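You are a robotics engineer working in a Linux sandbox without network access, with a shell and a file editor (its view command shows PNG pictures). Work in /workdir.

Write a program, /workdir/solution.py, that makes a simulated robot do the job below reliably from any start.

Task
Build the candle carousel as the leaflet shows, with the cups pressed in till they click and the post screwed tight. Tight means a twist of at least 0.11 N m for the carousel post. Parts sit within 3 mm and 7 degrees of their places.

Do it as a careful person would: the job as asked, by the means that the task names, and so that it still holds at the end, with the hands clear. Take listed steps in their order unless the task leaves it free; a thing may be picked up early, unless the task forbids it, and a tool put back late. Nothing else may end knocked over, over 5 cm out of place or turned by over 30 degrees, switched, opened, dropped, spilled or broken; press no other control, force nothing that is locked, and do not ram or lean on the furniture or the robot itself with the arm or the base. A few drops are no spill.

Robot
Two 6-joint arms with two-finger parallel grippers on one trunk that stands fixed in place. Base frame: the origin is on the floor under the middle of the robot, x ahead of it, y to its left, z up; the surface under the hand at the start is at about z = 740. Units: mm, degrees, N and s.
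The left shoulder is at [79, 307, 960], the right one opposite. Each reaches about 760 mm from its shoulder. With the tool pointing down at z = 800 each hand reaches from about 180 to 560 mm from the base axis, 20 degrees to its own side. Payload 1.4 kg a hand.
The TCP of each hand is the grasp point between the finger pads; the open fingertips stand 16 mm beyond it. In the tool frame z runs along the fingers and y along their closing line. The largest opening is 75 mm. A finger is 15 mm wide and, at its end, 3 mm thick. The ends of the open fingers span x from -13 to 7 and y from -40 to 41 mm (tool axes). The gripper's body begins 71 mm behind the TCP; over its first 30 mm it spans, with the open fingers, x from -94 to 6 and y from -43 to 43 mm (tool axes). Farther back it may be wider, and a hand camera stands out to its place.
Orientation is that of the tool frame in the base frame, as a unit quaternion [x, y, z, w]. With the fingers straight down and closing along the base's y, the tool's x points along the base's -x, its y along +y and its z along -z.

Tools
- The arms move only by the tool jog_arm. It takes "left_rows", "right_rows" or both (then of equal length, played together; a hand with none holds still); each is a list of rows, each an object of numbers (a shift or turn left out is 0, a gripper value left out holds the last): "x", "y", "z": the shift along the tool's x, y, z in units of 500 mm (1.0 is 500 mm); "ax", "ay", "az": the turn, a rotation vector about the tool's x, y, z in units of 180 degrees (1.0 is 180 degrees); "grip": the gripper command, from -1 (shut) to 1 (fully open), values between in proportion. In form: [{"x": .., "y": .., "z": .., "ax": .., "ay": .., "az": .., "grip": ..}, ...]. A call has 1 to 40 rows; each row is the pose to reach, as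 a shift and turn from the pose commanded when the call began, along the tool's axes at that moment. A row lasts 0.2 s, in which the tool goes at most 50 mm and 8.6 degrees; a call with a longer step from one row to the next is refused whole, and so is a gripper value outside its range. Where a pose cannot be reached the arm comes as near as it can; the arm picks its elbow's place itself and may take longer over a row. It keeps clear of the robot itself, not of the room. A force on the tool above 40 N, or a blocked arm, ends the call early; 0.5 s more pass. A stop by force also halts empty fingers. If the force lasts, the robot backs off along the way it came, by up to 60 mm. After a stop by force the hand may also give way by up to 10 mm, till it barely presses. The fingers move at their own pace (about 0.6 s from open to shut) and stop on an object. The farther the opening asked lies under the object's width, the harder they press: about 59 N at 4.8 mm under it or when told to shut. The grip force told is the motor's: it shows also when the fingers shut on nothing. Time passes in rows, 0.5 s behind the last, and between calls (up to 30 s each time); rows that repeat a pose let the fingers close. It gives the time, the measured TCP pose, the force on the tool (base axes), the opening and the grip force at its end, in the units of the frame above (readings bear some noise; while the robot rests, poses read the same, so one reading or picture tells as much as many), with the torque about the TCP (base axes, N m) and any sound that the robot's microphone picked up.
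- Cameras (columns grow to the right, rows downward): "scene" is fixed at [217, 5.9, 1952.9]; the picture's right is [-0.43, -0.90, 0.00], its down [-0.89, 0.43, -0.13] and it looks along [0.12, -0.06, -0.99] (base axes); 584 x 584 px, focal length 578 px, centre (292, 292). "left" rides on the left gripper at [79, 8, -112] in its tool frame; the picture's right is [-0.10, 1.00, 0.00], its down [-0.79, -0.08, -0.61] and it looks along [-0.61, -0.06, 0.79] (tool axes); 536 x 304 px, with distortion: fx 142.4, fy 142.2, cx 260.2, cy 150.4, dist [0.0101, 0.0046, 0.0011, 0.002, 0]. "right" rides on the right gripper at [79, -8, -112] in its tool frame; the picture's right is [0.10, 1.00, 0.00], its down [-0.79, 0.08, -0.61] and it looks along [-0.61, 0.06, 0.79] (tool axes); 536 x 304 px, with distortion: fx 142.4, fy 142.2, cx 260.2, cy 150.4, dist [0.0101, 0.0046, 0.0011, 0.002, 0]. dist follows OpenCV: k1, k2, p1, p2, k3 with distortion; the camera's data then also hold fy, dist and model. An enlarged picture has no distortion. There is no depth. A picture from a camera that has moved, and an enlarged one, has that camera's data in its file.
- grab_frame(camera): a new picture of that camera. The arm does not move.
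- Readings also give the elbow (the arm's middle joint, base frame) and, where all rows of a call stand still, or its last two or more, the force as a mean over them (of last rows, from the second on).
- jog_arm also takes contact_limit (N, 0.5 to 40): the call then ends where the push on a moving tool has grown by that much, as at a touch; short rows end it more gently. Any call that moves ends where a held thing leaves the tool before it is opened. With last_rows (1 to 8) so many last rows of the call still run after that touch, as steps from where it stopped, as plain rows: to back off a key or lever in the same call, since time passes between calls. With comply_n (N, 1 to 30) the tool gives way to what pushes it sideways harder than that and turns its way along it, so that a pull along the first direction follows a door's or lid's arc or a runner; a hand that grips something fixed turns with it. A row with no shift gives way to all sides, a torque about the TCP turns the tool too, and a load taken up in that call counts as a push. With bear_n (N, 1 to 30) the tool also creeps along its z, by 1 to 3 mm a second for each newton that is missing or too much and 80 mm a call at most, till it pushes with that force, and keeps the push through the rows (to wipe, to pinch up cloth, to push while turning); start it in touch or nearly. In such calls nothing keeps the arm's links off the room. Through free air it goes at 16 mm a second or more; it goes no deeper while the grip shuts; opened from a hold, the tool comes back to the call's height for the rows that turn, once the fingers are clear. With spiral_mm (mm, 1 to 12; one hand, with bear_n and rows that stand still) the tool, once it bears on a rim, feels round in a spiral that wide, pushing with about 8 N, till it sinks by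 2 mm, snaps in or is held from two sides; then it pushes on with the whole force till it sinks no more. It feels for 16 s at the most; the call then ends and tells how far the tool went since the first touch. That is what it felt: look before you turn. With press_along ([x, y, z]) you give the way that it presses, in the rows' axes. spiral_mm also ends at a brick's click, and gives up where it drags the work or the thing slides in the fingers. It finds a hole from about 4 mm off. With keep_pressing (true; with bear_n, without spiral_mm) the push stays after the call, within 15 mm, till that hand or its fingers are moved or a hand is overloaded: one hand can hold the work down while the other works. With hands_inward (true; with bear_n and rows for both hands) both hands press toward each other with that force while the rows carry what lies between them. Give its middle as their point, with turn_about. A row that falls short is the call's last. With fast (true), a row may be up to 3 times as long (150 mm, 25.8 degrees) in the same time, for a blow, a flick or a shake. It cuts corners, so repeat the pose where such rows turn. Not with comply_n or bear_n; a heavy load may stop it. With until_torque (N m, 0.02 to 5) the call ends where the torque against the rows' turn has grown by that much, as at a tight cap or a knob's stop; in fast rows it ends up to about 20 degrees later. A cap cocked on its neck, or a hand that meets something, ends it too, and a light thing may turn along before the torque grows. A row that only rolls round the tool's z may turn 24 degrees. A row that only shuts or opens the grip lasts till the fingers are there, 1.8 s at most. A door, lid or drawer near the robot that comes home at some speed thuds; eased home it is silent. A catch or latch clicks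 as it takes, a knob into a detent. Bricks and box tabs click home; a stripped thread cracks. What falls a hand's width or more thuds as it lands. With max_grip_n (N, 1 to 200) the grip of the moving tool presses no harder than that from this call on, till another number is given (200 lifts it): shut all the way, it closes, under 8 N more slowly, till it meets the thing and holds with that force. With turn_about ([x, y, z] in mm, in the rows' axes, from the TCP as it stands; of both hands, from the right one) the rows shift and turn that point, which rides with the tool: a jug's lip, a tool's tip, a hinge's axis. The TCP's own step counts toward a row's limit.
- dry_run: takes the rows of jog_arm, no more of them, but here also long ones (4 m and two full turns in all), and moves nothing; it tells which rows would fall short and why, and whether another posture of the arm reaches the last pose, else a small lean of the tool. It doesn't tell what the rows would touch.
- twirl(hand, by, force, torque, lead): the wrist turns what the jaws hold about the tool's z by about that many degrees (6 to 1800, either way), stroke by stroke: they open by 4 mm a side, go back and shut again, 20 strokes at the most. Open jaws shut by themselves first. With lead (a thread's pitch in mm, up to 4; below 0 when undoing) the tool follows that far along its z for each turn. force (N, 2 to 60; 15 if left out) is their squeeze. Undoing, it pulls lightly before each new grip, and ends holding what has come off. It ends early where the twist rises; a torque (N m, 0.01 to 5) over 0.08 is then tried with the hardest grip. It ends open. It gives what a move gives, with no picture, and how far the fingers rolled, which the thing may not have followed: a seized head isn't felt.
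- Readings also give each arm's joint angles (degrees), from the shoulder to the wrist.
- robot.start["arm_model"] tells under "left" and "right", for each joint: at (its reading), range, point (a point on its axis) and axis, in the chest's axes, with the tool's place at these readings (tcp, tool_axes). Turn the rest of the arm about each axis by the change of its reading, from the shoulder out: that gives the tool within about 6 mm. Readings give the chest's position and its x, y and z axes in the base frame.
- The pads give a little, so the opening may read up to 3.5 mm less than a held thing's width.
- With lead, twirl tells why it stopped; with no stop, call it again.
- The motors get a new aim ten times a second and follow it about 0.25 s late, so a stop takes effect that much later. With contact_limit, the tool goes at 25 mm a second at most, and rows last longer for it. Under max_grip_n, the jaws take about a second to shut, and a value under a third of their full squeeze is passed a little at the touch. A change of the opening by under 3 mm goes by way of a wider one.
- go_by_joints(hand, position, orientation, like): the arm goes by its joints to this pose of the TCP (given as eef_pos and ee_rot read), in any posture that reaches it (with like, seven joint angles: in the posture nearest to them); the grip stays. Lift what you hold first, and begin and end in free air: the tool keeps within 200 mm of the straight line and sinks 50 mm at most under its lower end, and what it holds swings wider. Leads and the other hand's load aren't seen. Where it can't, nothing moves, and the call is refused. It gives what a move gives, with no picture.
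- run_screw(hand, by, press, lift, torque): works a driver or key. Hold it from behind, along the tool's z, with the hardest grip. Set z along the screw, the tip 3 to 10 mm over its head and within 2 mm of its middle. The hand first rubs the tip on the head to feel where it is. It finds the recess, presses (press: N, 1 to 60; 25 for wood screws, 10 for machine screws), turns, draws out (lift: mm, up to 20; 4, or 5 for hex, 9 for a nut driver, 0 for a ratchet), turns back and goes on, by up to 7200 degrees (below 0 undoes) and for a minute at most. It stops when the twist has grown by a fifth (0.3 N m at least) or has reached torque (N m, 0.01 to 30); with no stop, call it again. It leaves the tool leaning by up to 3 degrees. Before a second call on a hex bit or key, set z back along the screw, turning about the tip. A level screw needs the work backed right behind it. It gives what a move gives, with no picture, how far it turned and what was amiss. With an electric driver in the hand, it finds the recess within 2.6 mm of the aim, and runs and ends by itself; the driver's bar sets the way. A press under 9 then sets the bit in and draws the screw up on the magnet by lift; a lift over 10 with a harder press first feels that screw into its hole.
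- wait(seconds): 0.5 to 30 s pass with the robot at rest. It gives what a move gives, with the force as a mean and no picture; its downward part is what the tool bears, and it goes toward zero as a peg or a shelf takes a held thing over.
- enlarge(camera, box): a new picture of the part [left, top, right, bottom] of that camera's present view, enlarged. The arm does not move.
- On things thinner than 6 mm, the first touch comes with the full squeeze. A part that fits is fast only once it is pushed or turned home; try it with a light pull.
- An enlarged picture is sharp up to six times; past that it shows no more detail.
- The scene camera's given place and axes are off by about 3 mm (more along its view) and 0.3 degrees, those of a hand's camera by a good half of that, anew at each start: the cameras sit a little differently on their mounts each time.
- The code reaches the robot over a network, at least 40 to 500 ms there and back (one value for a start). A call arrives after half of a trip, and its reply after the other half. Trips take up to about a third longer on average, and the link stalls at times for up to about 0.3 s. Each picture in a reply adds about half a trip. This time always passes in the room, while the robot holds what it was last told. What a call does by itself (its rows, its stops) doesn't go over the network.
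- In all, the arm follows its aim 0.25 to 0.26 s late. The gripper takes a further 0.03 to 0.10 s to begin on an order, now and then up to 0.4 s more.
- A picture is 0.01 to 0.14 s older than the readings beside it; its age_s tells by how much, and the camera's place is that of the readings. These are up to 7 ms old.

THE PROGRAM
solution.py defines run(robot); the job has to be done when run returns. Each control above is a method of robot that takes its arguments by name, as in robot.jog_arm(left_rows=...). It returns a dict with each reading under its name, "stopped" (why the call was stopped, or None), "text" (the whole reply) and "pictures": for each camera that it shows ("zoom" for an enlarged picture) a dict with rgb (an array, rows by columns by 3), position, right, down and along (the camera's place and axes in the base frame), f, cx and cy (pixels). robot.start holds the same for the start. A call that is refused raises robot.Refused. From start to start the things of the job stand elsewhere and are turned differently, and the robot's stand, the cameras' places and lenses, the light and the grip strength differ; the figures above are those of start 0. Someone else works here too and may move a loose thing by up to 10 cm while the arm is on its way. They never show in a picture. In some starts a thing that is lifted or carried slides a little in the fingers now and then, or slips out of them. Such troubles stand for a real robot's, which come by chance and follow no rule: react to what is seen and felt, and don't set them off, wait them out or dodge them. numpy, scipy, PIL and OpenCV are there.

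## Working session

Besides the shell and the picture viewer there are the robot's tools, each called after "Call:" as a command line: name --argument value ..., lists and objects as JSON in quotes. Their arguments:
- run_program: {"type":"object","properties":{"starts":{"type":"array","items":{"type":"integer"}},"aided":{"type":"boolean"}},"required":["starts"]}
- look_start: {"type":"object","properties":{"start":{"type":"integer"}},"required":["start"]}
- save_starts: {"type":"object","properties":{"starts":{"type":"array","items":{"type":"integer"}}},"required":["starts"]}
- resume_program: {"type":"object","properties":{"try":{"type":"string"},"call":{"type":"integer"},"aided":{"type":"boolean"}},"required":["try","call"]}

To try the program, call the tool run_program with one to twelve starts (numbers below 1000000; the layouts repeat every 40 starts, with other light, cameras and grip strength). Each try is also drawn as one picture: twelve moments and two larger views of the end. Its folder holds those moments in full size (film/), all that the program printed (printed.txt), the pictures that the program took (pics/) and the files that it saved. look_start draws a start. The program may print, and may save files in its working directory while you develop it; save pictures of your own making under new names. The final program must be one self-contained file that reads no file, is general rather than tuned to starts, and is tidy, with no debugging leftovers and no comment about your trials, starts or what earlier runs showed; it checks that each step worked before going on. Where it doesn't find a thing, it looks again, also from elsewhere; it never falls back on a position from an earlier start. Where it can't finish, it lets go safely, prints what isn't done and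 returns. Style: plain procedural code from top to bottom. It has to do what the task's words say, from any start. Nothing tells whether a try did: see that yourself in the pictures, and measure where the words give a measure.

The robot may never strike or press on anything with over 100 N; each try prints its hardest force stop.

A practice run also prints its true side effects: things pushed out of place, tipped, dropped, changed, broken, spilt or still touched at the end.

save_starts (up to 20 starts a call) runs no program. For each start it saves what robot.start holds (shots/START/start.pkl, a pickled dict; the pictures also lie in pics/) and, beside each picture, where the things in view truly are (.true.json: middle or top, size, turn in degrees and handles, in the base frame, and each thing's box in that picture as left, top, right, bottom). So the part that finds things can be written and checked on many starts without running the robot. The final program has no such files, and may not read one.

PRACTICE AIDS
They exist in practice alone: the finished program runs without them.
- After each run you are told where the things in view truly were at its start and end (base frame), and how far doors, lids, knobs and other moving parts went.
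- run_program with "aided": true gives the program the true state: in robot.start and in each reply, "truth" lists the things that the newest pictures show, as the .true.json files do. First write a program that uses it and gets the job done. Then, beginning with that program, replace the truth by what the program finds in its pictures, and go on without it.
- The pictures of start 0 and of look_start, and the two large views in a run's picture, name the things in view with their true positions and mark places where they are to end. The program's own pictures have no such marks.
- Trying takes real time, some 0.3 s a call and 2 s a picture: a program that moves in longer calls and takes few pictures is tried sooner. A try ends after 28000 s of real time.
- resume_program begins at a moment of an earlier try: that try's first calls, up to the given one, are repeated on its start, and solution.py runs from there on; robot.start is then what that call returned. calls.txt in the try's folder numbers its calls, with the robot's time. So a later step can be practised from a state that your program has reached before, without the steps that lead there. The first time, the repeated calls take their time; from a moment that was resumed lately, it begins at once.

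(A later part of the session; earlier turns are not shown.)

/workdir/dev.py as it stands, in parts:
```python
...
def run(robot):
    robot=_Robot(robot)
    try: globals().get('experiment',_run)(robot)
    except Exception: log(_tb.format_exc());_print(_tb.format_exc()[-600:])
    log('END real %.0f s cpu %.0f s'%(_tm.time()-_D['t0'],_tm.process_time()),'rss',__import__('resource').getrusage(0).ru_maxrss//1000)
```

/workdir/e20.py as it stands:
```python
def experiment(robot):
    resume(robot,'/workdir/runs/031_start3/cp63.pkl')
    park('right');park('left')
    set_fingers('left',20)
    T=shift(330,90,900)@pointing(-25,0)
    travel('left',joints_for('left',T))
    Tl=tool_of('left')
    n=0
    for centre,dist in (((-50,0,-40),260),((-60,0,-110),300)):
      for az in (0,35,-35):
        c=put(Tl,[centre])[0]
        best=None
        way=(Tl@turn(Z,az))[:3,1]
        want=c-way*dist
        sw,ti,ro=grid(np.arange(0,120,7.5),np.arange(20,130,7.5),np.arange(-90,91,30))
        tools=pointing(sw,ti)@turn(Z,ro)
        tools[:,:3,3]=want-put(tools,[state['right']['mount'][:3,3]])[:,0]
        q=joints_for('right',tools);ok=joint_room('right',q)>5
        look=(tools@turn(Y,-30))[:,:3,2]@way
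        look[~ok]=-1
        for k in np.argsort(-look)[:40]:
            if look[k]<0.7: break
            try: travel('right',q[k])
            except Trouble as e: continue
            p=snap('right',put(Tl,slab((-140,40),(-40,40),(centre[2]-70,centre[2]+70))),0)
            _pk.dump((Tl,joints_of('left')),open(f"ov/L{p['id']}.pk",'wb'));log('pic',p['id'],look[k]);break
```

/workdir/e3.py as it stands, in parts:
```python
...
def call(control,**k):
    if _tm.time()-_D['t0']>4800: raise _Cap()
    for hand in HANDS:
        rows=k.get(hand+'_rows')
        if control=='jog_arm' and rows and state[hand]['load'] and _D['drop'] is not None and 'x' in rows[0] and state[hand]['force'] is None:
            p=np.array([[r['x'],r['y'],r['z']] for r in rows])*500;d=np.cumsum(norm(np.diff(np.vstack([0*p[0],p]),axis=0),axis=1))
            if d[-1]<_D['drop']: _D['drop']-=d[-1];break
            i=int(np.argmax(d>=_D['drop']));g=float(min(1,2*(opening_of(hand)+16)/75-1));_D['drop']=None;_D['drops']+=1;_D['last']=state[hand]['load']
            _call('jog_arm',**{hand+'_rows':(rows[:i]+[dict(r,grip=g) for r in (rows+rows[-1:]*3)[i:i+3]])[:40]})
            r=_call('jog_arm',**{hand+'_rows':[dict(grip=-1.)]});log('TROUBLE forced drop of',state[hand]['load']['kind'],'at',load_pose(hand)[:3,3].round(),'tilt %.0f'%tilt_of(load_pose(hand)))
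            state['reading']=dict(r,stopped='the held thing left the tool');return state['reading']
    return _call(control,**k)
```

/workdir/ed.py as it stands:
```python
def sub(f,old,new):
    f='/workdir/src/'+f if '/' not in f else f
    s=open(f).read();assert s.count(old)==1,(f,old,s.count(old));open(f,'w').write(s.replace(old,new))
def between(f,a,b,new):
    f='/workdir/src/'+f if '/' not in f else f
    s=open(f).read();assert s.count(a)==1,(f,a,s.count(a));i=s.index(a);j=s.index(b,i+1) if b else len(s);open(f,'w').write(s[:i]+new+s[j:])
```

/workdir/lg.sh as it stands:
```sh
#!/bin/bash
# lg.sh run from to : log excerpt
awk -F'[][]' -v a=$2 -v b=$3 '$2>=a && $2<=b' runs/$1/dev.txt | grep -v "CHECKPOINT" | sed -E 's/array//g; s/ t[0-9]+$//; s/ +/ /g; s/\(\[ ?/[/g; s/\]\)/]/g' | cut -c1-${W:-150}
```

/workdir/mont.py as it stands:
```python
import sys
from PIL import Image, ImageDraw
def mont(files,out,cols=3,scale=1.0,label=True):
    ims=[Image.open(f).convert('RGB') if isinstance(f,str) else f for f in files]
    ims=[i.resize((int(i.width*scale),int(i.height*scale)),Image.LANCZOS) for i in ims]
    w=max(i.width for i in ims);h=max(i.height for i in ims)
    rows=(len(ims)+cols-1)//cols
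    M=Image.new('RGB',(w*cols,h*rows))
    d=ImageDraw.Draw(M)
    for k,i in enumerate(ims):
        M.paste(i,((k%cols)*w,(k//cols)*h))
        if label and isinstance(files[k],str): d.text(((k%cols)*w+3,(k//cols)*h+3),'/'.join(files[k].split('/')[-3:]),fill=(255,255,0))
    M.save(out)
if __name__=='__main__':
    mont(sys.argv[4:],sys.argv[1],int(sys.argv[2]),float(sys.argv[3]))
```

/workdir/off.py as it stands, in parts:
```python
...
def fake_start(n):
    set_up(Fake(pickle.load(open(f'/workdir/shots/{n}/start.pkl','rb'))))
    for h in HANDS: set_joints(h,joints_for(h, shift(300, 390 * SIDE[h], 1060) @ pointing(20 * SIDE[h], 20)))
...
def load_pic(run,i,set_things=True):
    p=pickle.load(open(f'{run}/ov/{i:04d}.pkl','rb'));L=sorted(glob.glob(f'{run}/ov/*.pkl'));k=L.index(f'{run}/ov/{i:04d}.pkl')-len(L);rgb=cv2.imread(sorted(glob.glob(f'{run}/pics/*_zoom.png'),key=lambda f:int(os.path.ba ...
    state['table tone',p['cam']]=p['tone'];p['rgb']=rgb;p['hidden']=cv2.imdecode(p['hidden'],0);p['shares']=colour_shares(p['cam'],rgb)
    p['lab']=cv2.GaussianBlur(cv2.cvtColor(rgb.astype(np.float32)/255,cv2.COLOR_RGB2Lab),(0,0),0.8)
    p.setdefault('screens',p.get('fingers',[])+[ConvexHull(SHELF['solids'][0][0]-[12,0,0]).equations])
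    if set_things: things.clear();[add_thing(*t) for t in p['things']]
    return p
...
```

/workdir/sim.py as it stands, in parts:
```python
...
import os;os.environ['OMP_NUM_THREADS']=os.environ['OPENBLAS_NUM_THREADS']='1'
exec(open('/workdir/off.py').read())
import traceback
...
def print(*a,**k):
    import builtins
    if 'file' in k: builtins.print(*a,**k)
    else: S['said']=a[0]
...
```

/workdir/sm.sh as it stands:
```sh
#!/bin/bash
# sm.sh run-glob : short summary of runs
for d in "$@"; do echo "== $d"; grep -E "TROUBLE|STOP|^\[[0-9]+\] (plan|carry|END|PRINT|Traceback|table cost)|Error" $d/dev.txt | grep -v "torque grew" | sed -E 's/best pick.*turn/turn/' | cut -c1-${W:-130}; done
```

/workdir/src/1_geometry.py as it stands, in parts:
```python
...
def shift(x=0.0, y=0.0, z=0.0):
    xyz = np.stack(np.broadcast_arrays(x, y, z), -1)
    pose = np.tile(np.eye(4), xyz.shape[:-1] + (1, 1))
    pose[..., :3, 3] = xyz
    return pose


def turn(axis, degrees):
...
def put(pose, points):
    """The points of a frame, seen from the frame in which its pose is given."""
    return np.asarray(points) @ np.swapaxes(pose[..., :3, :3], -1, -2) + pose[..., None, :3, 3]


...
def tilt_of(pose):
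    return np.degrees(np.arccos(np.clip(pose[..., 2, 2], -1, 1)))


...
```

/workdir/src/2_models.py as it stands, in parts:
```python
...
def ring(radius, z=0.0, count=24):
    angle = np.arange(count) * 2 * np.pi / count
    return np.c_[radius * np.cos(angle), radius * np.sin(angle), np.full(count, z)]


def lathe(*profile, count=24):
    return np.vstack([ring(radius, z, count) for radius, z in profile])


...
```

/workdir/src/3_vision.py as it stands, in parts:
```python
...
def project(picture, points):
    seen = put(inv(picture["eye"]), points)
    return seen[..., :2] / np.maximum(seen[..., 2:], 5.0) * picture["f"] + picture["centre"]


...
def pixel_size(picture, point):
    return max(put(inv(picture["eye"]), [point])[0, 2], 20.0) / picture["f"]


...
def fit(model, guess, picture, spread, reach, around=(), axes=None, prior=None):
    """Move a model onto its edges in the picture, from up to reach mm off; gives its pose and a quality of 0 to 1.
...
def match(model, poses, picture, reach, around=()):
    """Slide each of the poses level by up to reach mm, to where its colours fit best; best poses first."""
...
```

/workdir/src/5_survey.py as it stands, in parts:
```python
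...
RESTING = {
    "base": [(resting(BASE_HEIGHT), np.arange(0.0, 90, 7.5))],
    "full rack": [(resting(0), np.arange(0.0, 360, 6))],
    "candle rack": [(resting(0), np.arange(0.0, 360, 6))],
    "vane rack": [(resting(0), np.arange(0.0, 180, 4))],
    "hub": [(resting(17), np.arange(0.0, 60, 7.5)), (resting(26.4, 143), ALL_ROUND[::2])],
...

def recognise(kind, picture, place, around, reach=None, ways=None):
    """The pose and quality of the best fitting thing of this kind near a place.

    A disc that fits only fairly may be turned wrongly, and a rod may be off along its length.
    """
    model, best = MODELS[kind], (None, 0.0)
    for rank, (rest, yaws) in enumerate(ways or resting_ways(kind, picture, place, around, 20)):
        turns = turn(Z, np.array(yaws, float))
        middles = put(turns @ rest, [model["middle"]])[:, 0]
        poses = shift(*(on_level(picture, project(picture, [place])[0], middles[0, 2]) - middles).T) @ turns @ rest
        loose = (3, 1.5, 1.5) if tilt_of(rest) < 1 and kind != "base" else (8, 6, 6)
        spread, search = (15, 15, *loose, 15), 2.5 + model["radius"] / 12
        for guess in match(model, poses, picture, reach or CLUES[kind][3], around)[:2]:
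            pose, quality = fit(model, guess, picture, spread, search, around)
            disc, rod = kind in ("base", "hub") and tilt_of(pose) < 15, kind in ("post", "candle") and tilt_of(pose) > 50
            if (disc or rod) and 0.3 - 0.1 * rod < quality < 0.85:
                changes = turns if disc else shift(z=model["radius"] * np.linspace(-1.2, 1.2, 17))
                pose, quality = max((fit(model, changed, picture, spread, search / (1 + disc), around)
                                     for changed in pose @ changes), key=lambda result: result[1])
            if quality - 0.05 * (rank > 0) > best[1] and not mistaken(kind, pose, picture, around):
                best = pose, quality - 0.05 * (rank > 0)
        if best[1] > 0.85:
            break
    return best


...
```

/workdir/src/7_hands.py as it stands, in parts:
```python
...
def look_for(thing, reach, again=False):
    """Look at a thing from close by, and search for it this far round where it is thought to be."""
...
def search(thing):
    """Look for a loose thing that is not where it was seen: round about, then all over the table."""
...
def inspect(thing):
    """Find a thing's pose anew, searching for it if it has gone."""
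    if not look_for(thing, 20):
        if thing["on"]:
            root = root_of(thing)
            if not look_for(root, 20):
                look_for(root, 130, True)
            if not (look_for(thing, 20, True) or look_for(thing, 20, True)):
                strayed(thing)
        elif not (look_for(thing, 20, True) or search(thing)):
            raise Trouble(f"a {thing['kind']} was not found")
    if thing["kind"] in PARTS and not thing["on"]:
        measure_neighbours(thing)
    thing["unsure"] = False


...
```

View /tmp/m.png

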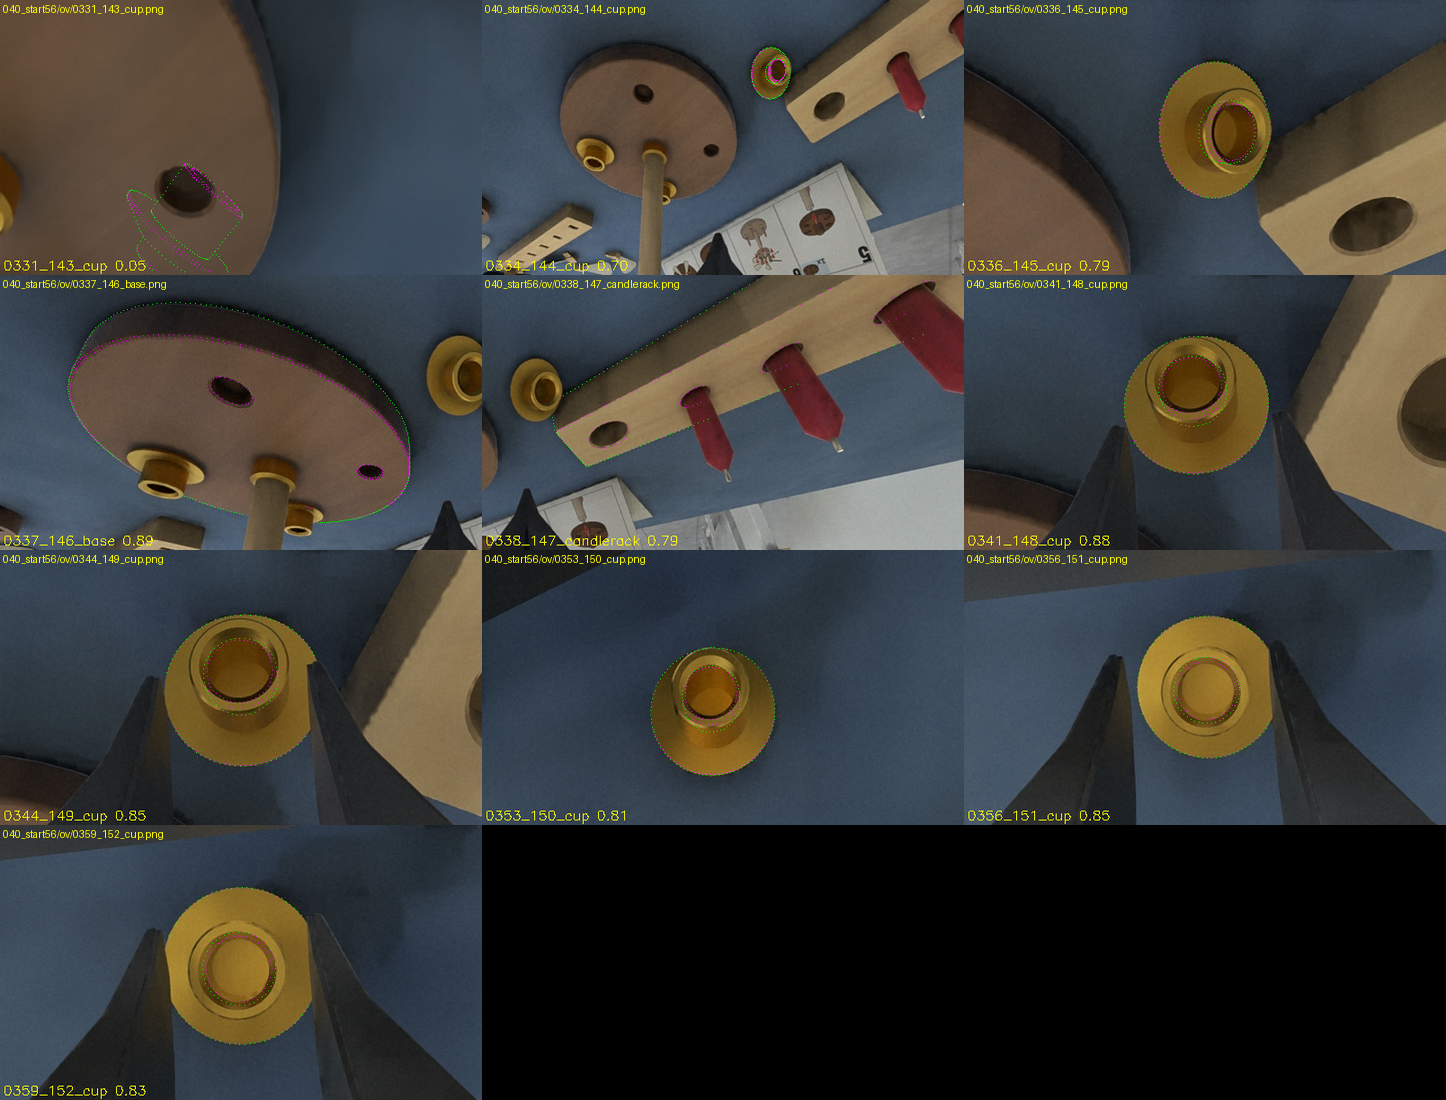

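```bash
cd /workdir && python - <<'EOF'
import glob,re,os
import numpy as np
out=[]
for f in sorted(glob.glob('runs/03[1-9]_start*/dev.txt')+glob.glob('runs/04*_start*/dev.txt')):
    L=open(f).read().split('\n');run=os.path.dirname(f)
    for i,l in enumerate(L):
        m=re.match(r'\[(\d+)\] recognise cup pic (\d+) .* q ([\d.]+) \(array\(\[(.*)\]\), array\(\[(.*)\]\)\)',l)
        if m and m[1]==m[2] and float(m[3])>.55:
            e=np.radians(eval(m[5]));tilt=np.degrees(np.arccos(np.cos(e[1])*np.cos(e[2])))
            nxt=[x for x in L[i+1:i+30] if 'missed' in x or 'load cup' in x or 'recognise cup' in x][:1]
            if tilt>15: print(run[5:],m[1],m[3],m[4].replace(' ',''),'tilt %.0f'%tilt,nxt[0][:45] if nxt else '');out+=glob.glob(f'{run}/ov/{int(m[1]):04d}_*cup.png')[:1]
out=[o for o in out if 'start56' not in o]
os.system('python mont.py /tmp/m.png 6 0.5 '+' '.join(out[:48]))
EOF
```

```text
033_start17 358 0.85 400.5,438.7,773.1 tilt 24 [370] load cup q 0.67 first 0.67 change [ 0.9
034_start0 377 0.82 312.4,38.4,752. tilt 177 [379] recognise cup pic 379 [312.  38. 752.] 
034_start0 379 0.86 314.1,39.8,748.8 tilt 176 [382] recognise cup pic 382 [314.  40. 749.] 
034_start0 382 0.83 314.3,38.6,748.5 tilt 177 [385] recognise cup pic 385 [314.  39. 748.] 
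034_start0 385 0.82 314.7,38.7,748.6 tilt 177 [388] recognise cup pic 388 [315.  39. 749.] 
034_start0 388 0.84 314.6,38.5,748.4 tilt 177 [391] recognise cup pic 391 [315.  39. 748.] 
034_start0 391 0.85 314.6,39.3,748.5 tilt 177 [394] recognise cup pic 394 [315.  39. 748.] 
034_start0 394 0.85 314.6,38.9,748.6 tilt 177 
034_start5 316 0.84 483.4,249.7,751.9 tilt 178 [318] recognise cup pic 318 [483. 250. 752.] 
034_start5 318 0.80 483.3,252.3,748.7 tilt 176 [321] recognise cup pic 321 [640. 306. 756.] 
034_start5 384 0.82 483.,252.3,748.7 tilt 177 [387] recognise cup pic 387 [483. 252. 749.] 
034_start5 387 0.86 484.3,249.7,749.4 tilt 174 [390] recognise cup pic 390 [484. 250. 749.] 
034_start5 390 0.81 484.3,249.3,749.5 tilt 175 [393] recognise cup pic 393 [484. 249. 750.] 
036_start0 335 0.69 461.7,108.1,742.8 tilt 34 [337] recognise cup pic 337 [462. 108. 743.] 
036_start0 337 0.68 462.3,113.3,750.2 tilt 23 [349] load cup q 0.91 first 0.91 change [ 1.7
036_start1 875 0.81 300.2,81.4,755.2 tilt 45 [887] load cup q 0.79 first 0.79 change [-1. 
036_start10 426 0.59 467.9,11.,755.8 tilt 19 [429] recognise cup pic 429 [468.  11. 756.] 
036_start10 432 0.87 383.3,-42.9,765.2 tilt 120 [434] recognise cup pic 434 [383. -43. 765.] 
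036_start14 367 0.78 594.3,133.4,750.8 tilt 178 [369] recognise cup pic 369 [594. 133. 751.] 
036_start14 369 0.87 593.2,136.,753.9 tilt 180 [380] load cup q 0.84 first 0.76 change [-0.7
036_start14 389 0.65 381.9,322.2,750.5 tilt 116 [402] recognise cup pic 402 [726. 257. 759.] 
036_start14 431 0.69 382.,325.1,750.4 tilt 116 [442] load cup q 0.62 first 0.33 change [ 4.7
036_start14 451 0.60 361.8,439.5,747. tilt 46 [461] load cup q 0.66 first 0.66 change [-0.4
036_start14 470 0.79 356.2,338.4,749.5 tilt 44 [480] load cup q 0.83 first 0.83 change [ 1.6
036_start15 732 0.78 166.3,373.9,751. tilt 179 [734] recognise cup pic 734 [166. 374. 751.] 
036_start15 734 0.72 162.2,373.8,749.6 tilt 179 [737] recognise cup pic 737 [188.   6. 758.] 
036_start15 875 0.74 162.2,373.9,749.6 tilt 179 [878] recognise cup pic 878 [162. 374. 750.] 
036_start15 878 0.74 162.1,374.2,749.6 tilt 180 [881] recognise cup pic 881 [162. 374. 750.] 
036_start15 881 0.75 162.1,374.1,750.1 tilt 180 [884] recognise cup pic 884 [162. 374. 750.] 
036_start15 884 0.74 162.1,374.1,749.9 tilt 180 [894] recognise cup pic 894 [168. 419. 754.] 
036_start15 894 0.88 162.4,423.2,749.5 tilt 179 [907] recognise cup pic 907 [162. 422. 749.] 
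036_start15 907 0.89 162.4,423.3,749.9 tilt 180 [920] recognise cup pic 920 [162. 422. 750.] 
036_start15 920 0.89 162.4,423.2,749.9 tilt 179 [933] recognise cup pic 933 [162. 422. 750.] 
036_start15 933 0.88 162.5,423.1,749.8 tilt 180 [942] recognise cup pic 942 [197. 397. 754.] 
036_start17 288 0.66 408.7,353.6,752.7 tilt 43 [290] recognise cup pic 290 [409. 354. 753.] 
036_start17 290 0.68 410.8,351.4,751.3 tilt 45 [301] load cup q 0.62 first 0.59 change [ 3.2
036_start17 310 0.81 357.2,23.5,755.9 tilt 44 [321] load cup q 0.94 first 0.94 change [-0.9
036_start18 393 0.81 312.8,-438.,754.9 tilt 44 [403] load cup q 0.89 first 0.89 change [ 0.8
040_start44 283 0.77 461.,16.4,751.4 tilt 116 [286] recognise cup pic 286 [461.  16. 751.] 
040_start44 286 0.56 463.2,9.,741.9 tilt 113 [300] load cup q 0.70 first 0.70 change [ 2.4
040_start44 309 0.59 342.,222.1,750.8 tilt 119 [323] recognise cup pic 323 [258. 194. 756.] 
040_start44 465 0.60 347.4,213.8,751.3 tilt 118 [476] load cup q 0.70 first 0.70 change [ 2.4
040_start44 486 0.86 257.8,27.6,756.2 tilt 46 [496] load cup q 0.79 first 0.79 change [-2.1
040_start45 373 0.63 482.1,-29.6,751.5 tilt 115 [373] recognise cup pic 362 [485.  -9. 755.] 
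040_start45 376 0.72 485.2,-26.1,754.5 tilt 115 [379] recognise cup pic 379 [641. 308. 756.] 
040_start45 442 0.76 485.9,-24.3,753.5 tilt 115 [457] load cup q 0.77 first 0.77 change [ 0.6
040_start45 467 0.65 341.4,112.,749.4 tilt 114 [479] load cup q 0.68 first 0.29 change [ 7.2
040_start45 488 0.73 315.8,142.6,753.1 tilt 44 [498] load cup q 0.80 first 0.80 change [ 0.7
040_start48 354 0.66 355.7,221.6,749.8 tilt 122 [356] recognise cup pic 356 [356. 222. 750.] 
040_start48 463 0.87 500.8,69.9,755. tilt 37 [476] load cup q 0.69 first 0.66 change [-3.3
040_start48 521 0.80 241.4,61.9,755. tilt 44 [523] recognise cup pic 523 [426. 478. 755.] 
040_start48 551 0.79 239.7,61.,754.9 tilt 44 [563] load cup q 0.80 first 0.80 change [-1.3
040_start56 334 0.70 379.5,134.2,753.5 tilt 133 [336] recognise cup pic 336 [379. 134. 753.] 
040_start56 336 0.79 382.7,134.8,748.9 tilt 136 [348] TROUBLE the fingers missed the cup 
040_start56 353 0.81 186.3,192.8,749.8 tilt 179 [361] TROUBLE the fingers missed the cup 
040_start56 366 0.89 186.1,192.6,749.1 tilt 180 [374] TROUBLE the fingers missed the cup 
040_start56 379 0.73 382.2,134.9,748.4 tilt 135 [391] TROUBLE the fingers missed the cup 
040_start56 396 0.76 382.4,134.4,749.1 tilt 135 [407] TROUBLE the fingers missed the cup 
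040_start56 412 0.90 185.7,192.3,749.3 tilt 180 [420] TROUBLE the fingers missed the cup 
040_start56 425 0.83 185.7,189.9,750.9 tilt 179 [433] TROUBLE the fingers missed the cup 
040_start56 438 0.79 382.1,133.5,748.6 tilt 135 [450] TROUBLE the fingers missed the cup 
```

View /tmp/m.png

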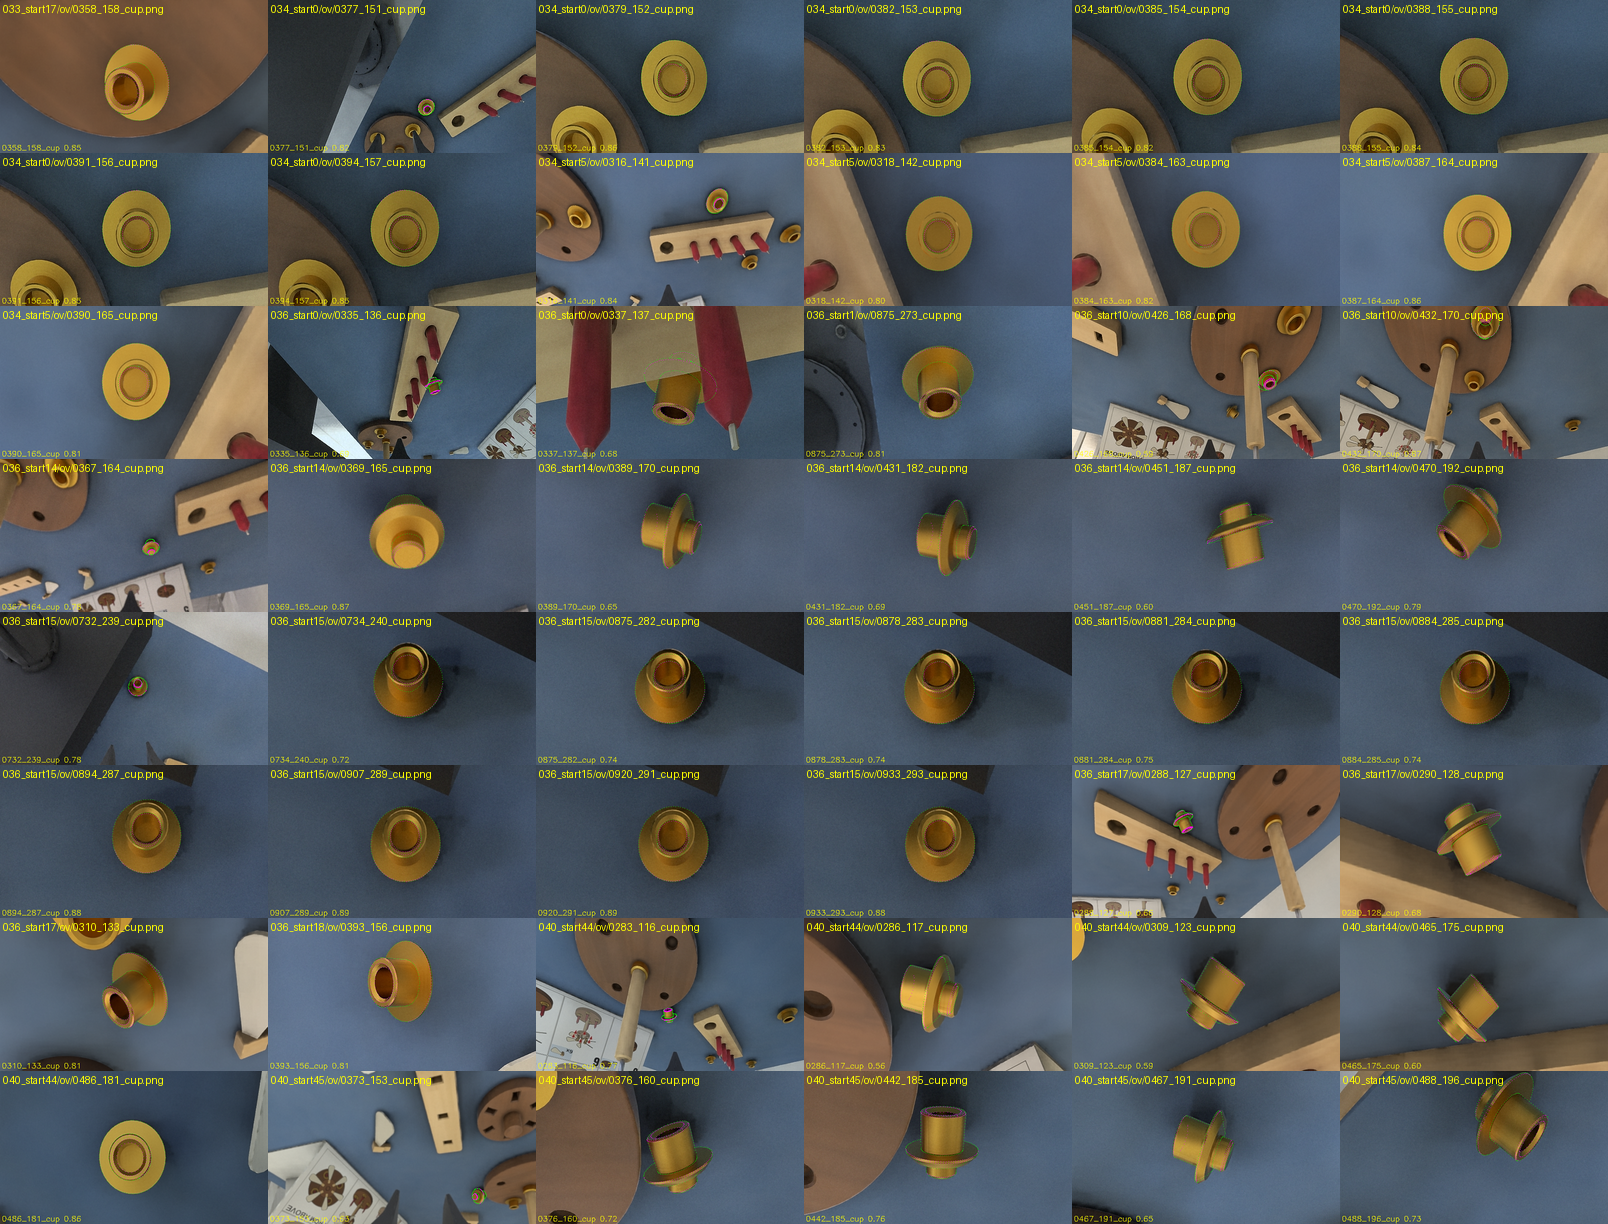

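```bash
cd /workdir && cat > /tmp/t2.py <<'EOF'
exec(open('/workdir/off.py').read())
import re
fake_start(6)
C=[('034_start0',377,'U'),('034_start0',379,'U'),('034_start5',316,'U'),('034_start5',318,'U'),('034_start5',387,'U'),('036_start14',367,'D'),('036_start14',369,'D'),('036_start15',732,'U'),('036_start15',734,'U'),('036_start15',894,'U'),('040_start56',334,'45'),('040_start56',336,'45'),('040_start56',353,'U'),('040_start56',366,'U'),('040_start56',379,'45'),('040_start56',425,'U'),('040_start44',486,'45'),('036_start14',389,'116'),('036_start14',451,'45'),('040_start44',286,'116'),('040_start44',309,'116'),('040_start45',376,'116'),('040_start45',467,'116'),('036_start10',432,'U'),('036_start10',426,'U'),('040_start44',283,'116'),('040_start45',373,'116'),('040_start48',354,'116')]
def plain(pose,p):
    L=p['lab'][...,0]
    def s(pts): 
        px=(project(p,put(pose,pts))-.5).astype(np.float32);return cv2.remap(L,px[None],None,cv2.INTER_LINEAR)[0]
    end=s(np.vstack([ring(r,-12) for r in (2,4,5.2,6.2)]));fl=s(np.vstack([ring(r,-3) for r in (14,16)]))
    return np.percentile(end,10),np.median(end),np.median(fl)
for run,i,tr in C:
    l=[x for x in open(f'/workdir/runs/{run}/dev.txt') if x.startswith(f'[{i}] recognise cup pic {i}')][0]
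    place=np.array(eval(re.search(r'array\((\[.*?\])',l)[1]));p=load_pic('/workdir/runs/'+run,i);ar=[t for t in things if t['kind']!='cup']
    o=''
    for way in RESTING['cup']:
        w=[(shift(z=20*(place[2]>762))@way[0],way[1])]
        pose,q=recognise('cup',p,place,ar,15,w)
        if pose is None: o+=' | none';continue
        e=p['eye'][:3,3]-pose[:3,3];c=np.degrees(np.arccos(pose[:3,2]@e/norm(e)))
        o+=' | %.2f t%3.0f v%3.0f'%(q,tilt_of(pose),c)+(' (%2.0f %2.0f %2.0f)'%plain(pose,p) if c>100 else ' '*11)
    print(run[2:],i,tr.ljust(3),'px %.2f'%pixel_size(p,place),o)
EOF
python /tmp/t2.py
```

```text
4_start0 377 U   px 1.10  | 0.86 t  1 v 21            | 0.87 t176 v156 (15 20 49) | 0.59 t 44 v 25            | 0.66 t124 v144 (24 37 48)
4_start0 379 U   px 0.28  | 0.85 t  1 v  1            | 0.85 t176 v174 (39 48 58) | 0.43 t 27 v 25            | 0.36 t117 v117 (48 49 50)
4_start5 316 U   px 0.86  | 0.83 t  0 v 23            | 0.89 t178 v155 (24 26 53) | 0.59 t 47 v 25            | 0.75 t132 v155 (37 40 55)
4_start5 318 U   px 0.27  | 0.79 t  0 v  1            | 0.82 t177 v176 (38 42 50) | 0.37 t 26 v 26            | 0.33 t122 v121 (49 50 48)
4_start5 387 U   px 0.27  | 0.85 t  0 v  1            | 0.84 t178 v179 (52 58 66) | 0.38 t 27 v 28            | 0.36 t117 v118 (65 66 64)
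6_start14 367 D   px 1.10  | 0.42 t  1 v 46            | 0.82 t178 v135 (56 61 51) | 0.47 t 53 v 99            | 0.48 t110 v126 (52 56 40)
6_start14 369 D   px 0.24  | 0.37 t  2 v 44            | 0.87 t179 v138 (66 67 59) | 0.34 t 57 v 97            | 0.38 t110 v124 (48 61 48)
6_start15 732 U   px 0.97  | 0.76 t  2 v 28            | 0.83 t179 v152 (16 22 33) | 0.53 t 30 v 57            | 0.71 t123 v152 (26 35 32)
6_start15 734 U   px 0.26  | 0.75 t  1 v 30            | 0.73 t179 v150 (17 25 28) | 0.42 t 40 v 69            | 0.72 t118 v149 (28 37 26)
6_start15 894 U   px 0.26  | 0.75 t  1 v 17            | 0.88 t179 v162 (23 32 34) | 0.47 t 37 v 20            | 0.47 t116 v132 (36 43 37)
0_start56 334 45  px 0.77  | 0.32 t  0 v 35            | 0.47 t162 v162 (15 31 36) | 0.50 t 39 v 26            | 0.75 t134 v152 (14 16 36)
0_start56 336 45  px 0.27  | 0.24 t  0 v 41            | 0.41 t172 v147 (17 31 41) | 0.36 t 41 v 59            | 0.80 t135 v157 (17 24 42)
0_start56 353 U   px 0.26  | 0.77 t  1 v 22            | 0.86 t179 v157 (24 36 33) | 0.49 t 45 v 23            | 0.49 t116 v138 (38 47 32)
0_start56 366 U   px 0.26  | 0.76 t  1 v 17            | 0.90 t180 v162 (25 34 32) | 0.47 t 37 v 19            | 0.44 t115 v131 (42 46 36)
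0_start56 379 45  px 0.27  | 0.27 t  1 v 41            | 0.35 t174 v134 (29 43 40) | 0.34 t 43 v 46            | 0.74 t135 v156 (17 24 43)
0_start56 425 U   px 0.26  | 0.81 t  1 v 23            | 0.83 t179 v155 (19 33 40) | 0.52 t 47 v 23            | 0.77 t132 v155 (25 38 44)
0_start44 486 45  px 0.27  | 0.34 t  0 v 44            | 0.57 t169 v148 (27 55 60) | 0.86 t 46 v  5            | 0.88 t129 v172 (38 53 62)
6_start14 389 116 px 0.27  | 0.18 t  1 v 42            | 0.30 t176 v140 (27 49 31) | 0.30 t 46 v 71            | 0.58 t115 v105 (26 31 37)
6_start14 451 45  px 0.27  | 0.22 t  1 v 45            | 0.32 t171 v146 (52 60 34) | 0.64 t 46 v 88            | 0.29 t110 v 81           
0_start44 286 116 px 0.28  | 0.17 t  1 v 42            | 0.29 t176 v138 (37 60 34) | 0.30 t 47 v 72            | 0.56 t113 v103 (39 57 47)
0_start44 309 116 px 0.26  | 0.21 t  2 v 45            | 0.28 t177 v139 (38 55 33) | 0.30 t 46 v 86            | 0.57 t119 v 88           
0_start45 376 116 px 0.25  | 0.22 t  0 v 45            | 0.46 t174 v134 (34 51 36) | 0.48 t 43 v 85            | 0.77 t115 v 71           
0_start45 467 116 px 0.27  | 0.20 t  0 v 43            | 0.32 t168 v135 (38 57 40) | 0.31 t 40 v 65            | 0.68 t113 v 99           
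6_start10 432 U   px 0.64  | 0.77 t  1 v 26            | 0.74 t178 v152 (19 23 43) | 0.42 t 47 v 67            | 0.66 t120 v146 (32 37 43)
6_start10 426 U   px 0.95  | 0.76 t  2 v 42            | 0.60 t180 v136 ( 9 13 37) | 0.44 t 40 v 18            | 0.63 t115 v148 (28 32 39)
0_start44 283 116 px 1.17  | 0.29 t  1 v 48            | 0.71 t169 v127 (34 45 33) | 0.41 t 57 v104 (13 16 20) | 0.45 t122 v103 (19 20 43)
0_start45 373 116 px 1.18  | 0.30 t  1 v 61            | 0.46 t175 v122 (39 45 39) | 0.47 t 58 v120 (20 32 35) | 0.69 t115 v138 (42 45 39)
0_start48 354 116 px 0.70  | 0.86 t  0 v 29            | 0.80 t178 v150 (15 19 47) | 0.44 t 41 v 67            | 0.73 t122 v150 (25 29 46)
```

```bash
cd /workdir && cat > /tmp/p.py <<'EOF'
exec(open('/workdir/ed.py').read())
sub('5_survey.py','''def recognise(kind''','''def shows_bore(pose, picture):
    """Whether what passes for the flat end of a cup's peg is darker than the flange round it, and so is the bore."""
    def lightness(*profile):
        pixels = project(picture, put(pose, lathe(*profile)))[None].astype(np.float32) - 0.5
        return cv2.remap(picture["lab"][..., 0], pixels, None, cv2.INTER_LINEAR)

    eye = put(inv(pose), [picture["eye"][:3, 3]])[0]
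    end, flange = lightness((2, -12), (4, -12), (5.2, -12), (6.2, -12)), lightness((14, -3), (16, -3))
    return eye[Z] < -0.65 * norm(eye) and np.percentile(end, 10) < 0.87 * np.median(flange)


def recognise(kind''')
sub('5_survey.py','''            if quality - 0.05 * (rank > 0) > best[1] and not''','''            if kind == "cup" and shows_bore(pose, picture):
                flipped = fit(model, pose @ turn(X, 180), picture, spread, search, around)
                pose, quality = flipped if flipped[1] > quality - 0.25 else (pose, quality)
            if quality - 0.05 * (rank > 0) > best[1] and not''')
sub('7_hands.py','''    if not look_for(thing, 20):
        if thing["on"]:''','''    if not look_for(thing, 20, thing["failures"] > 0):
        if thing["on"]:''')
EOF
python /tmp/p.py; python /tmp/t2.py | sed 's/([^)]*)//g; s/  */ /g';  W=150 ./sm.sh runs/040_start44 | tail -42
```

```text
4_start0 377 U px 1.10 | 0.86 t 1 v 21 | 0.86 t 2 v 22 | 0.59 t 44 v 25 | 0.58 t 46 v 26 
4_start0 379 U px 0.28 | 0.85 t 1 v 1 | 0.84 t 1 v 1 | 0.43 t 27 v 25 | 0.36 t117 v117 
4_start5 316 U px 0.86 | 0.83 t 0 v 23 | 0.83 t 0 v 23 | 0.59 t 47 v 25 | 0.57 t 48 v 25 
4_start5 318 U px 0.27 | 0.79 t 0 v 1 | 0.79 t 0 v 1 | 0.37 t 26 v 26 | 0.33 t122 v121 
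4_start5 387 U px 0.27 | 0.85 t 0 v 1 | 0.85 t 0 v 1 | 0.38 t 27 v 28 | 0.36 t117 v118 
6_start14 367 D px 1.10 | 0.42 t 1 v 46 | 0.82 t178 v135 | 0.47 t 53 v 99 | 0.48 t110 v126 
6_start14 369 D px 0.24 | 0.37 t 2 v 44 | 0.87 t179 v138 | 0.34 t 57 v 97 | 0.38 t110 v124 
6_start15 732 U px 0.97 | 0.76 t 2 v 28 | 0.73 t 3 v 27 | 0.53 t 30 v 57 | 0.52 t 55 v 26 
6_start15 734 U px 0.26 | 0.75 t 1 v 30 | 0.75 t 1 v 30 | 0.42 t 40 v 69 | 0.72 t118 v149 
6_start15 894 U px 0.26 | 0.75 t 1 v 17 | 0.75 t 1 v 17 | 0.47 t 37 v 20 | 0.47 t116 v132 
0_start56 334 45 px 0.77 | 0.32 t 0 v 35 | 0.53 t 34 v 23 | 0.50 t 39 v 26 | 0.76 t 44 v 27 
0_start56 336 45 px 0.27 | 0.24 t 0 v 41 | 0.43 t 23 v 25 | 0.36 t 41 v 59 | 0.82 t 44 v 23 
0_start56 353 U px 0.26 | 0.77 t 1 v 22 | 0.77 t 1 v 22 | 0.49 t 45 v 23 | 0.49 t116 v138 
0_start56 366 U px 0.26 | 0.76 t 1 v 17 | 0.76 t 1 v 17 | 0.47 t 37 v 19 | 0.44 t115 v131 
0_start56 379 45 px 0.27 | 0.27 t 1 v 41 | 0.35 t 8 v 41 | 0.34 t 43 v 46 | 0.83 t 45 v 24 
0_start56 425 U px 0.26 | 0.81 t 1 v 23 | 0.81 t 1 v 23 | 0.52 t 47 v 23 | 0.77 t132 v155 
0_start44 486 45 px 0.27 | 0.34 t 0 v 44 | 0.60 t 33 v 12 | 0.86 t 46 v 5 | 0.86 t 46 v 5 
6_start14 389 116 px 0.27 | 0.18 t 1 v 42 | 0.30 t176 v140 | 0.30 t 46 v 71 | 0.58 t115 v105 
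6_start14 451 45 px 0.27 | 0.22 t 1 v 45 | 0.32 t171 v146 | 0.64 t 46 v 88 | 0.29 t110 v 81 
0_start44 286 116 px 0.28 | 0.17 t 1 v 42 | 0.29 t176 v138 | 0.30 t 47 v 72 | 0.56 t113 v103 
0_start44 309 116 px 0.26 | 0.21 t 2 v 45 | 0.28 t177 v139 | 0.30 t 46 v 86 | 0.57 t119 v 88 
0_start45 376 116 px 0.25 | 0.22 t 0 v 45 | 0.46 t174 v134 | 0.48 t 43 v 85 | 0.77 t115 v 71 
0_start45 467 116 px 0.27 | 0.20 t 0 v 43 | 0.32 t168 v135 | 0.31 t 40 v 65 | 0.68 t113 v 99 
6_start10 432 U px 0.64 | 0.77 t 1 v 26 | 0.78 t 1 v 26 | 0.42 t 47 v 67 | 0.51 t 58 v 32 
6_start10 426 U px 0.95 | 0.76 t 2 v 42 | 0.82 t 1 v 43 | 0.44 t 40 v 18 | 0.47 t 66 v 30 
0_start44 283 116 px 1.17 | 0.29 t 1 v 48 | 0.71 t169 v127 | 0.41 t 57 v104 | 0.45 t122 v103 
0_start45 373 116 px 1.18 | 0.30 t 1 v 61 | 0.46 t175 v122 | 0.47 t 58 v120 | 0.69 t115 v138 
0_start48 354 116 px 0.70 | 0.86 t 0 v 29 | 0.87 t 0 v 29 | 0.44 t 41 v 67 | 0.52 t 56 v 28 
[486] plan cup right 2 pick 9 onward 12 finish 12 turn 0.0 tilts 16 30
[512] plan candle left 5 pick 0 onward 3 finish 3 turn 0.0 tilts 1 0
[544] plan candle left 5 pick 0 onward 6 finish 6 turn 0.0 tilts 0 0
[580] plan candle left 5 pick 0 onward 27 finish inf turn 0 tilts 1 0
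[591] table cost 2.0 [280.  40. 740.] -135.0 0.0
[600] plan candle right 6 pick 1 onward 1 finish 1 turn 0.0 tilts 10 10
[615] TROUBLE forced drop of candle at [426.  65. 864.] tilt 21
[615] TROUBLE the right arm was stopped: the held thing left the tool 
[620] plan candle right 3 pick 11 onward 5 finish 5 turn 0.0 tilts 7 20
[625] TROUBLE the candle is not where it was seen 
[642] plan candle left 21 pick 8 onward 32 finish 32 turn 0.0 tilts 30 30
[670] plan candle right 5 pick 3 onward 2 finish 2 turn 0.0 tilts 0 0
[702] plan hub right 3 pick 3 onward 12 finish 12 turn 0.0 tilts 21 20
[736] plan vane right 58 pick 12 onward 42 finish 42 turn 0.0 tilts 21 55
[749] TROUBLE forced drop of vane at [ 513. -298.  874.] tilt 43
[749] TROUBLE the right arm was stopped: the held thing left the tool 
[753] plan vane right 58 pick 12 onward 42 finish 42 turn 0.0 tilts 21 55
[784] plan vane right 58 pick 9 onward 52 finish 52 turn 60.0 tilts 21 55
[798] plan vane right 58 pick 9 onward 41 finish 41 turn 0.0 tilts 21 55
[829] plan vane right 45 pick 4 onward 90 finish inf turn 0 tilts 5 77
[840] table cost 69.0 [307.68  63.47 748.2 ] 140.0 77.0
[851] plan vane right 58 pick 9 onward 52 finish 52 turn 60.0 tilts 20 55
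[867] plan vane right 58 pick 9 onward 41 finish 41 turn 0.0 tilts 20 55
[899] plan vane right 67 pick 5 onward 28 finish 28 turn 0.0 tilts 13 12
[932] plan vane right 12 pick 2 onward 88 finish 182 turn 0 tilts 5 75
[943] table cost 64.0 [248.17  74.87 746.2 ] -0.0 77.0
[945] TROUBLE forced drop of vane at [ 495. -512.  930.] tilt 65
[945] TROUBLE the right arm was stopped: the held thing left the tool 
[955] TROUBLE no way was found to take the vane to its place 
[958] plan vane right 54 pick 85 onward 91 finish inf turn 0 tilts 10 85
[965] TROUBLE the vane is not where it was seen 
[970] plan vane left 99 pick 83 onward 96 finish inf turn 0 tilts 10 77
[979] TROUBLE something is in the way of the left hand 
[986] TROUBLE no way was found to take the vane to its place 
[990] TROUBLE no way was found to take the vane to its place 
[1004] plan vane left 99 pick 47 onward 96 finish inf turn 0 tilts 10 77
[1013] TROUBLE something is in the way of the left hand 
[1019] plan vane left 99 pick 103 onward 96 finish inf turn 0 tilts 10 77
[1026] TROUBLE something is in the way of the left hand 
[1033] TROUBLE no way was found to take the vane to its place 
[1035] PRINT Not built in: 2 x vane (no way was found to take the vane to its place).
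[1035] END real 3212 s cpu 359 s rss 442
```

```bash
cd /workdir && W=170 ./lg.sh 040_start44 945 1035; python mont.py /tmp/m.png 4 0.7 $(ls runs/040_start44/ov/*.png | awk -F/ '{split($4,a,"_"); if (a[1]>=948 && a[1]<=1026) print}' | grep -v "leaflet" | head -24)
```

```text
[945] TROUBLE forced drop of vane at [ 495. -512. 930.] tilt 65
[945] TROUBLE the right arm was stopped: the held thing left the tool 
[948] recognise vane pic 948 [ 500. -540. 764.] q 0.43 ([489.9, -552.4, 744.3], [16., 9., -89.])
[950] recognise vane pic 950 [ 500. -540. 764.] q 0.18 ([491. , -552.4, 750.8], [11., 11., 20.])
[952] recognise vane pic 952 [ 500. -540. 764.] q 0.89 ([429.4, -570.2, 752.1], [-165., -9., 92.])
[954] recognise vane pic 954 [ 429. -570. 752.] q 0.96 ([428. , -571.3, 752.3], [-164., -9., 91.])
[955] see vanerack q 0.88 at [ 377.6 -414.3 739.5] [88.6 0.3 -0. ] d [ 0.9 1.4 -1.5] rot 0.3
[955] TROUBLE no way was found to take the vane to its place 
[956] route 120 4
[958] recognise vane pic 958 [197. -7. 752.] q 0.96 ([196.4, -6.6, 751.9], [107., -4., -75.])
[958] plan vane right 54 pick 85 onward 91 finish inf best pick 85 best finish 26 turn 0 tilts 10 85
[961] see vane q 0.94 at [212.1 -35.1 747.7] [106.8 -4.3 -75.2] d [ 1.5 0.4 -0.4] rot 0.3
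[964] see vane q 0.00 at [212.1 -35.1 747.7] [106.8 -4.3 -75.2] d [0. 0. 0.] rot 0.0
[965] see vane q 0.00 at [212.1 -35.1 747.7] [106.8 -4.3 -75.2] d [0. 0. 0.] rot 0.0
[965] TROUBLE the vane is not where it was seen 
[970] recognise vane pic 970 [198. -6. 751.] q 0.98 ([197. , -7. , 751.7], [107., -4., -76.])
[970] plan vane left 99 pick 83 onward 96 finish inf best pick 83 best finish 26 turn 0 tilts 10 77
[972] route 150 6
[973] TEXT jog_arm left hand out of reach, approached as far as the arm can: row 26 (row 26: the arm would meet the robot's body; short by 14.0 mm and 1.0 degrees)
[974] see vane q 0.98 at [210.5 -37.5 747.7] [106.4 -4. -75.1] d [-0.8 -1.6 -0.4] rot 0.8
[975] TEXT jog_arm left hand out of reach, approached as far as the arm can: row 1 (row 1: the arm would meet the robot's body; short by 4.0 mm and 0.0 degrees)
[976] TEXT jog_arm left hand out of reach, approached as far as the arm can: row 1 (row 1: the arm would meet the robot's body; short by 5.0 mm and 0.0 degrees)
[977] TEXT jog_arm left hand out of reach, approached as far as the arm can: row 1 (row 1: the arm would meet the robot's body; short by 5.0 mm and 0.0 degrees)
[978] TEXT jog_arm left hand out of reach, approached as far as the arm can: row 1 (row 1: the arm would meet the robot's body; short by 7.0 mm and 0.0 degrees)
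[979] TROUBLE something is in the way of the left hand 
[982] route 120 4
[985] recognise vane pic 985 [ 428. -571. 752.] q 0.97 ([428.7, -570. , 752.1], [-164., -9., 91.])
[986] see vanerack q 0.89 at [ 377.9 -413.9 739.4] [88.6 0.3 -0. ] d [ 0.3 0.4 -0.1] rot 0.1
[986] TROUBLE no way was found to take the vane to its place 
[989] recognise vane pic 989 [ 429. -570. 752.] q 0.99 ([428.9, -570.5, 752.5], [-164., -9., 91.])
[990] see vanerack q 0.90 at [ 377.7 -414.5 739.4] [88.6 0.3 -0.1] d [-0.1 -0.6 0. ] rot 0.1
[990] TROUBLE no way was found to take the vane to its place 
[991] route 120 4
[993] recognise vane pic 993 [197. -8. 751.] q 0.96 ([196.7, -7. , 751.8], [107., -4., -75.])
[993] nudge vane [196.69 -7.04 751.83] right cost 17 pick then 1 0 180.0 20 -30
[996] see vane q 0.91 at [211.9 -35.5 748.7] [106.6 -4.2 -75.3] d [1. 0.5 0.6] rot 0.3
[1004] recognise vane pic 1004 [214. -49. 750.] q 0.95 ([196.1, -37.4, 751.6], [114., -4., -76.])
[1004] plan vane left 99 pick 47 onward 96 finish inf best pick 47 best finish 26 turn 0 tilts 10 77
[1006] route 150 6
[1008] see vane q 0.96 at [214.7 -63.9 747.7] [113.7 -4.1 -75. ] d [ 0.9 0.5 -0.3] rot 0.7
[1011] see vane q 0.97 at [213.6 -64.7 747.8] [113.6 -3.8 -74.9] d [-1. -0.8 0. ] rot 0.3
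[1012] TEXT jog_arm left hand out of reach, approached as far as the arm can: row 2 (row 2: the arm would meet the robot's body; short by 6.0 mm and 0.0 degrees)
[1013] TROUBLE something is in the way of the left hand 
[1016] route 150 7
[1019] recognise vane pic 1019 [196. -38. 751.] q 0.96 ([195.5, -36.7, 751.6], [114., -4., -76.])
[1019] plan vane left 99 pick 103 onward 96 finish inf best pick 103 best finish 26 turn 0 tilts 10 77
[1021] route 150 6
[1023] see vane q 0.97 at [212.6 -64.9 747.9] [113.5 -4. -75. ] d [-0.5 -1.2 -0.1] rot 0.8
[1024] TEXT jog_arm left hand out of reach, approached as far as the arm can: row 1 (row 1: the arm would meet the robot's body; short by 4.0 mm and 1.0 degrees)
[1025] TEXT jog_arm left hand out of reach, approached as far as the arm can: row 1 (row 1: the arm would meet the robot's body; short by 5.0 mm and 0.0 degrees)
[1026] TROUBLE something is in the way of the left hand 
[1029] route 120 5
[1032] recognise vane pic 1032 [ 429. -571. 752.] q 0.96 ([428.4, -569.8, 752.1], [-164., -9., 91.])
[1033] see vanerack q 0.91 at [ 377.4 -413.7 739.4] [88.6 0.3 -0.1] d [-0.3 0.8 -0.1] rot 0.1
[1033] TROUBLE no way was found to take the vane to its place 
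[1035] PRINT Not built in: 2 x vane (no way was found to take the vane to its place).
[1035] END real 3212 s cpu 359 s rss 442
```

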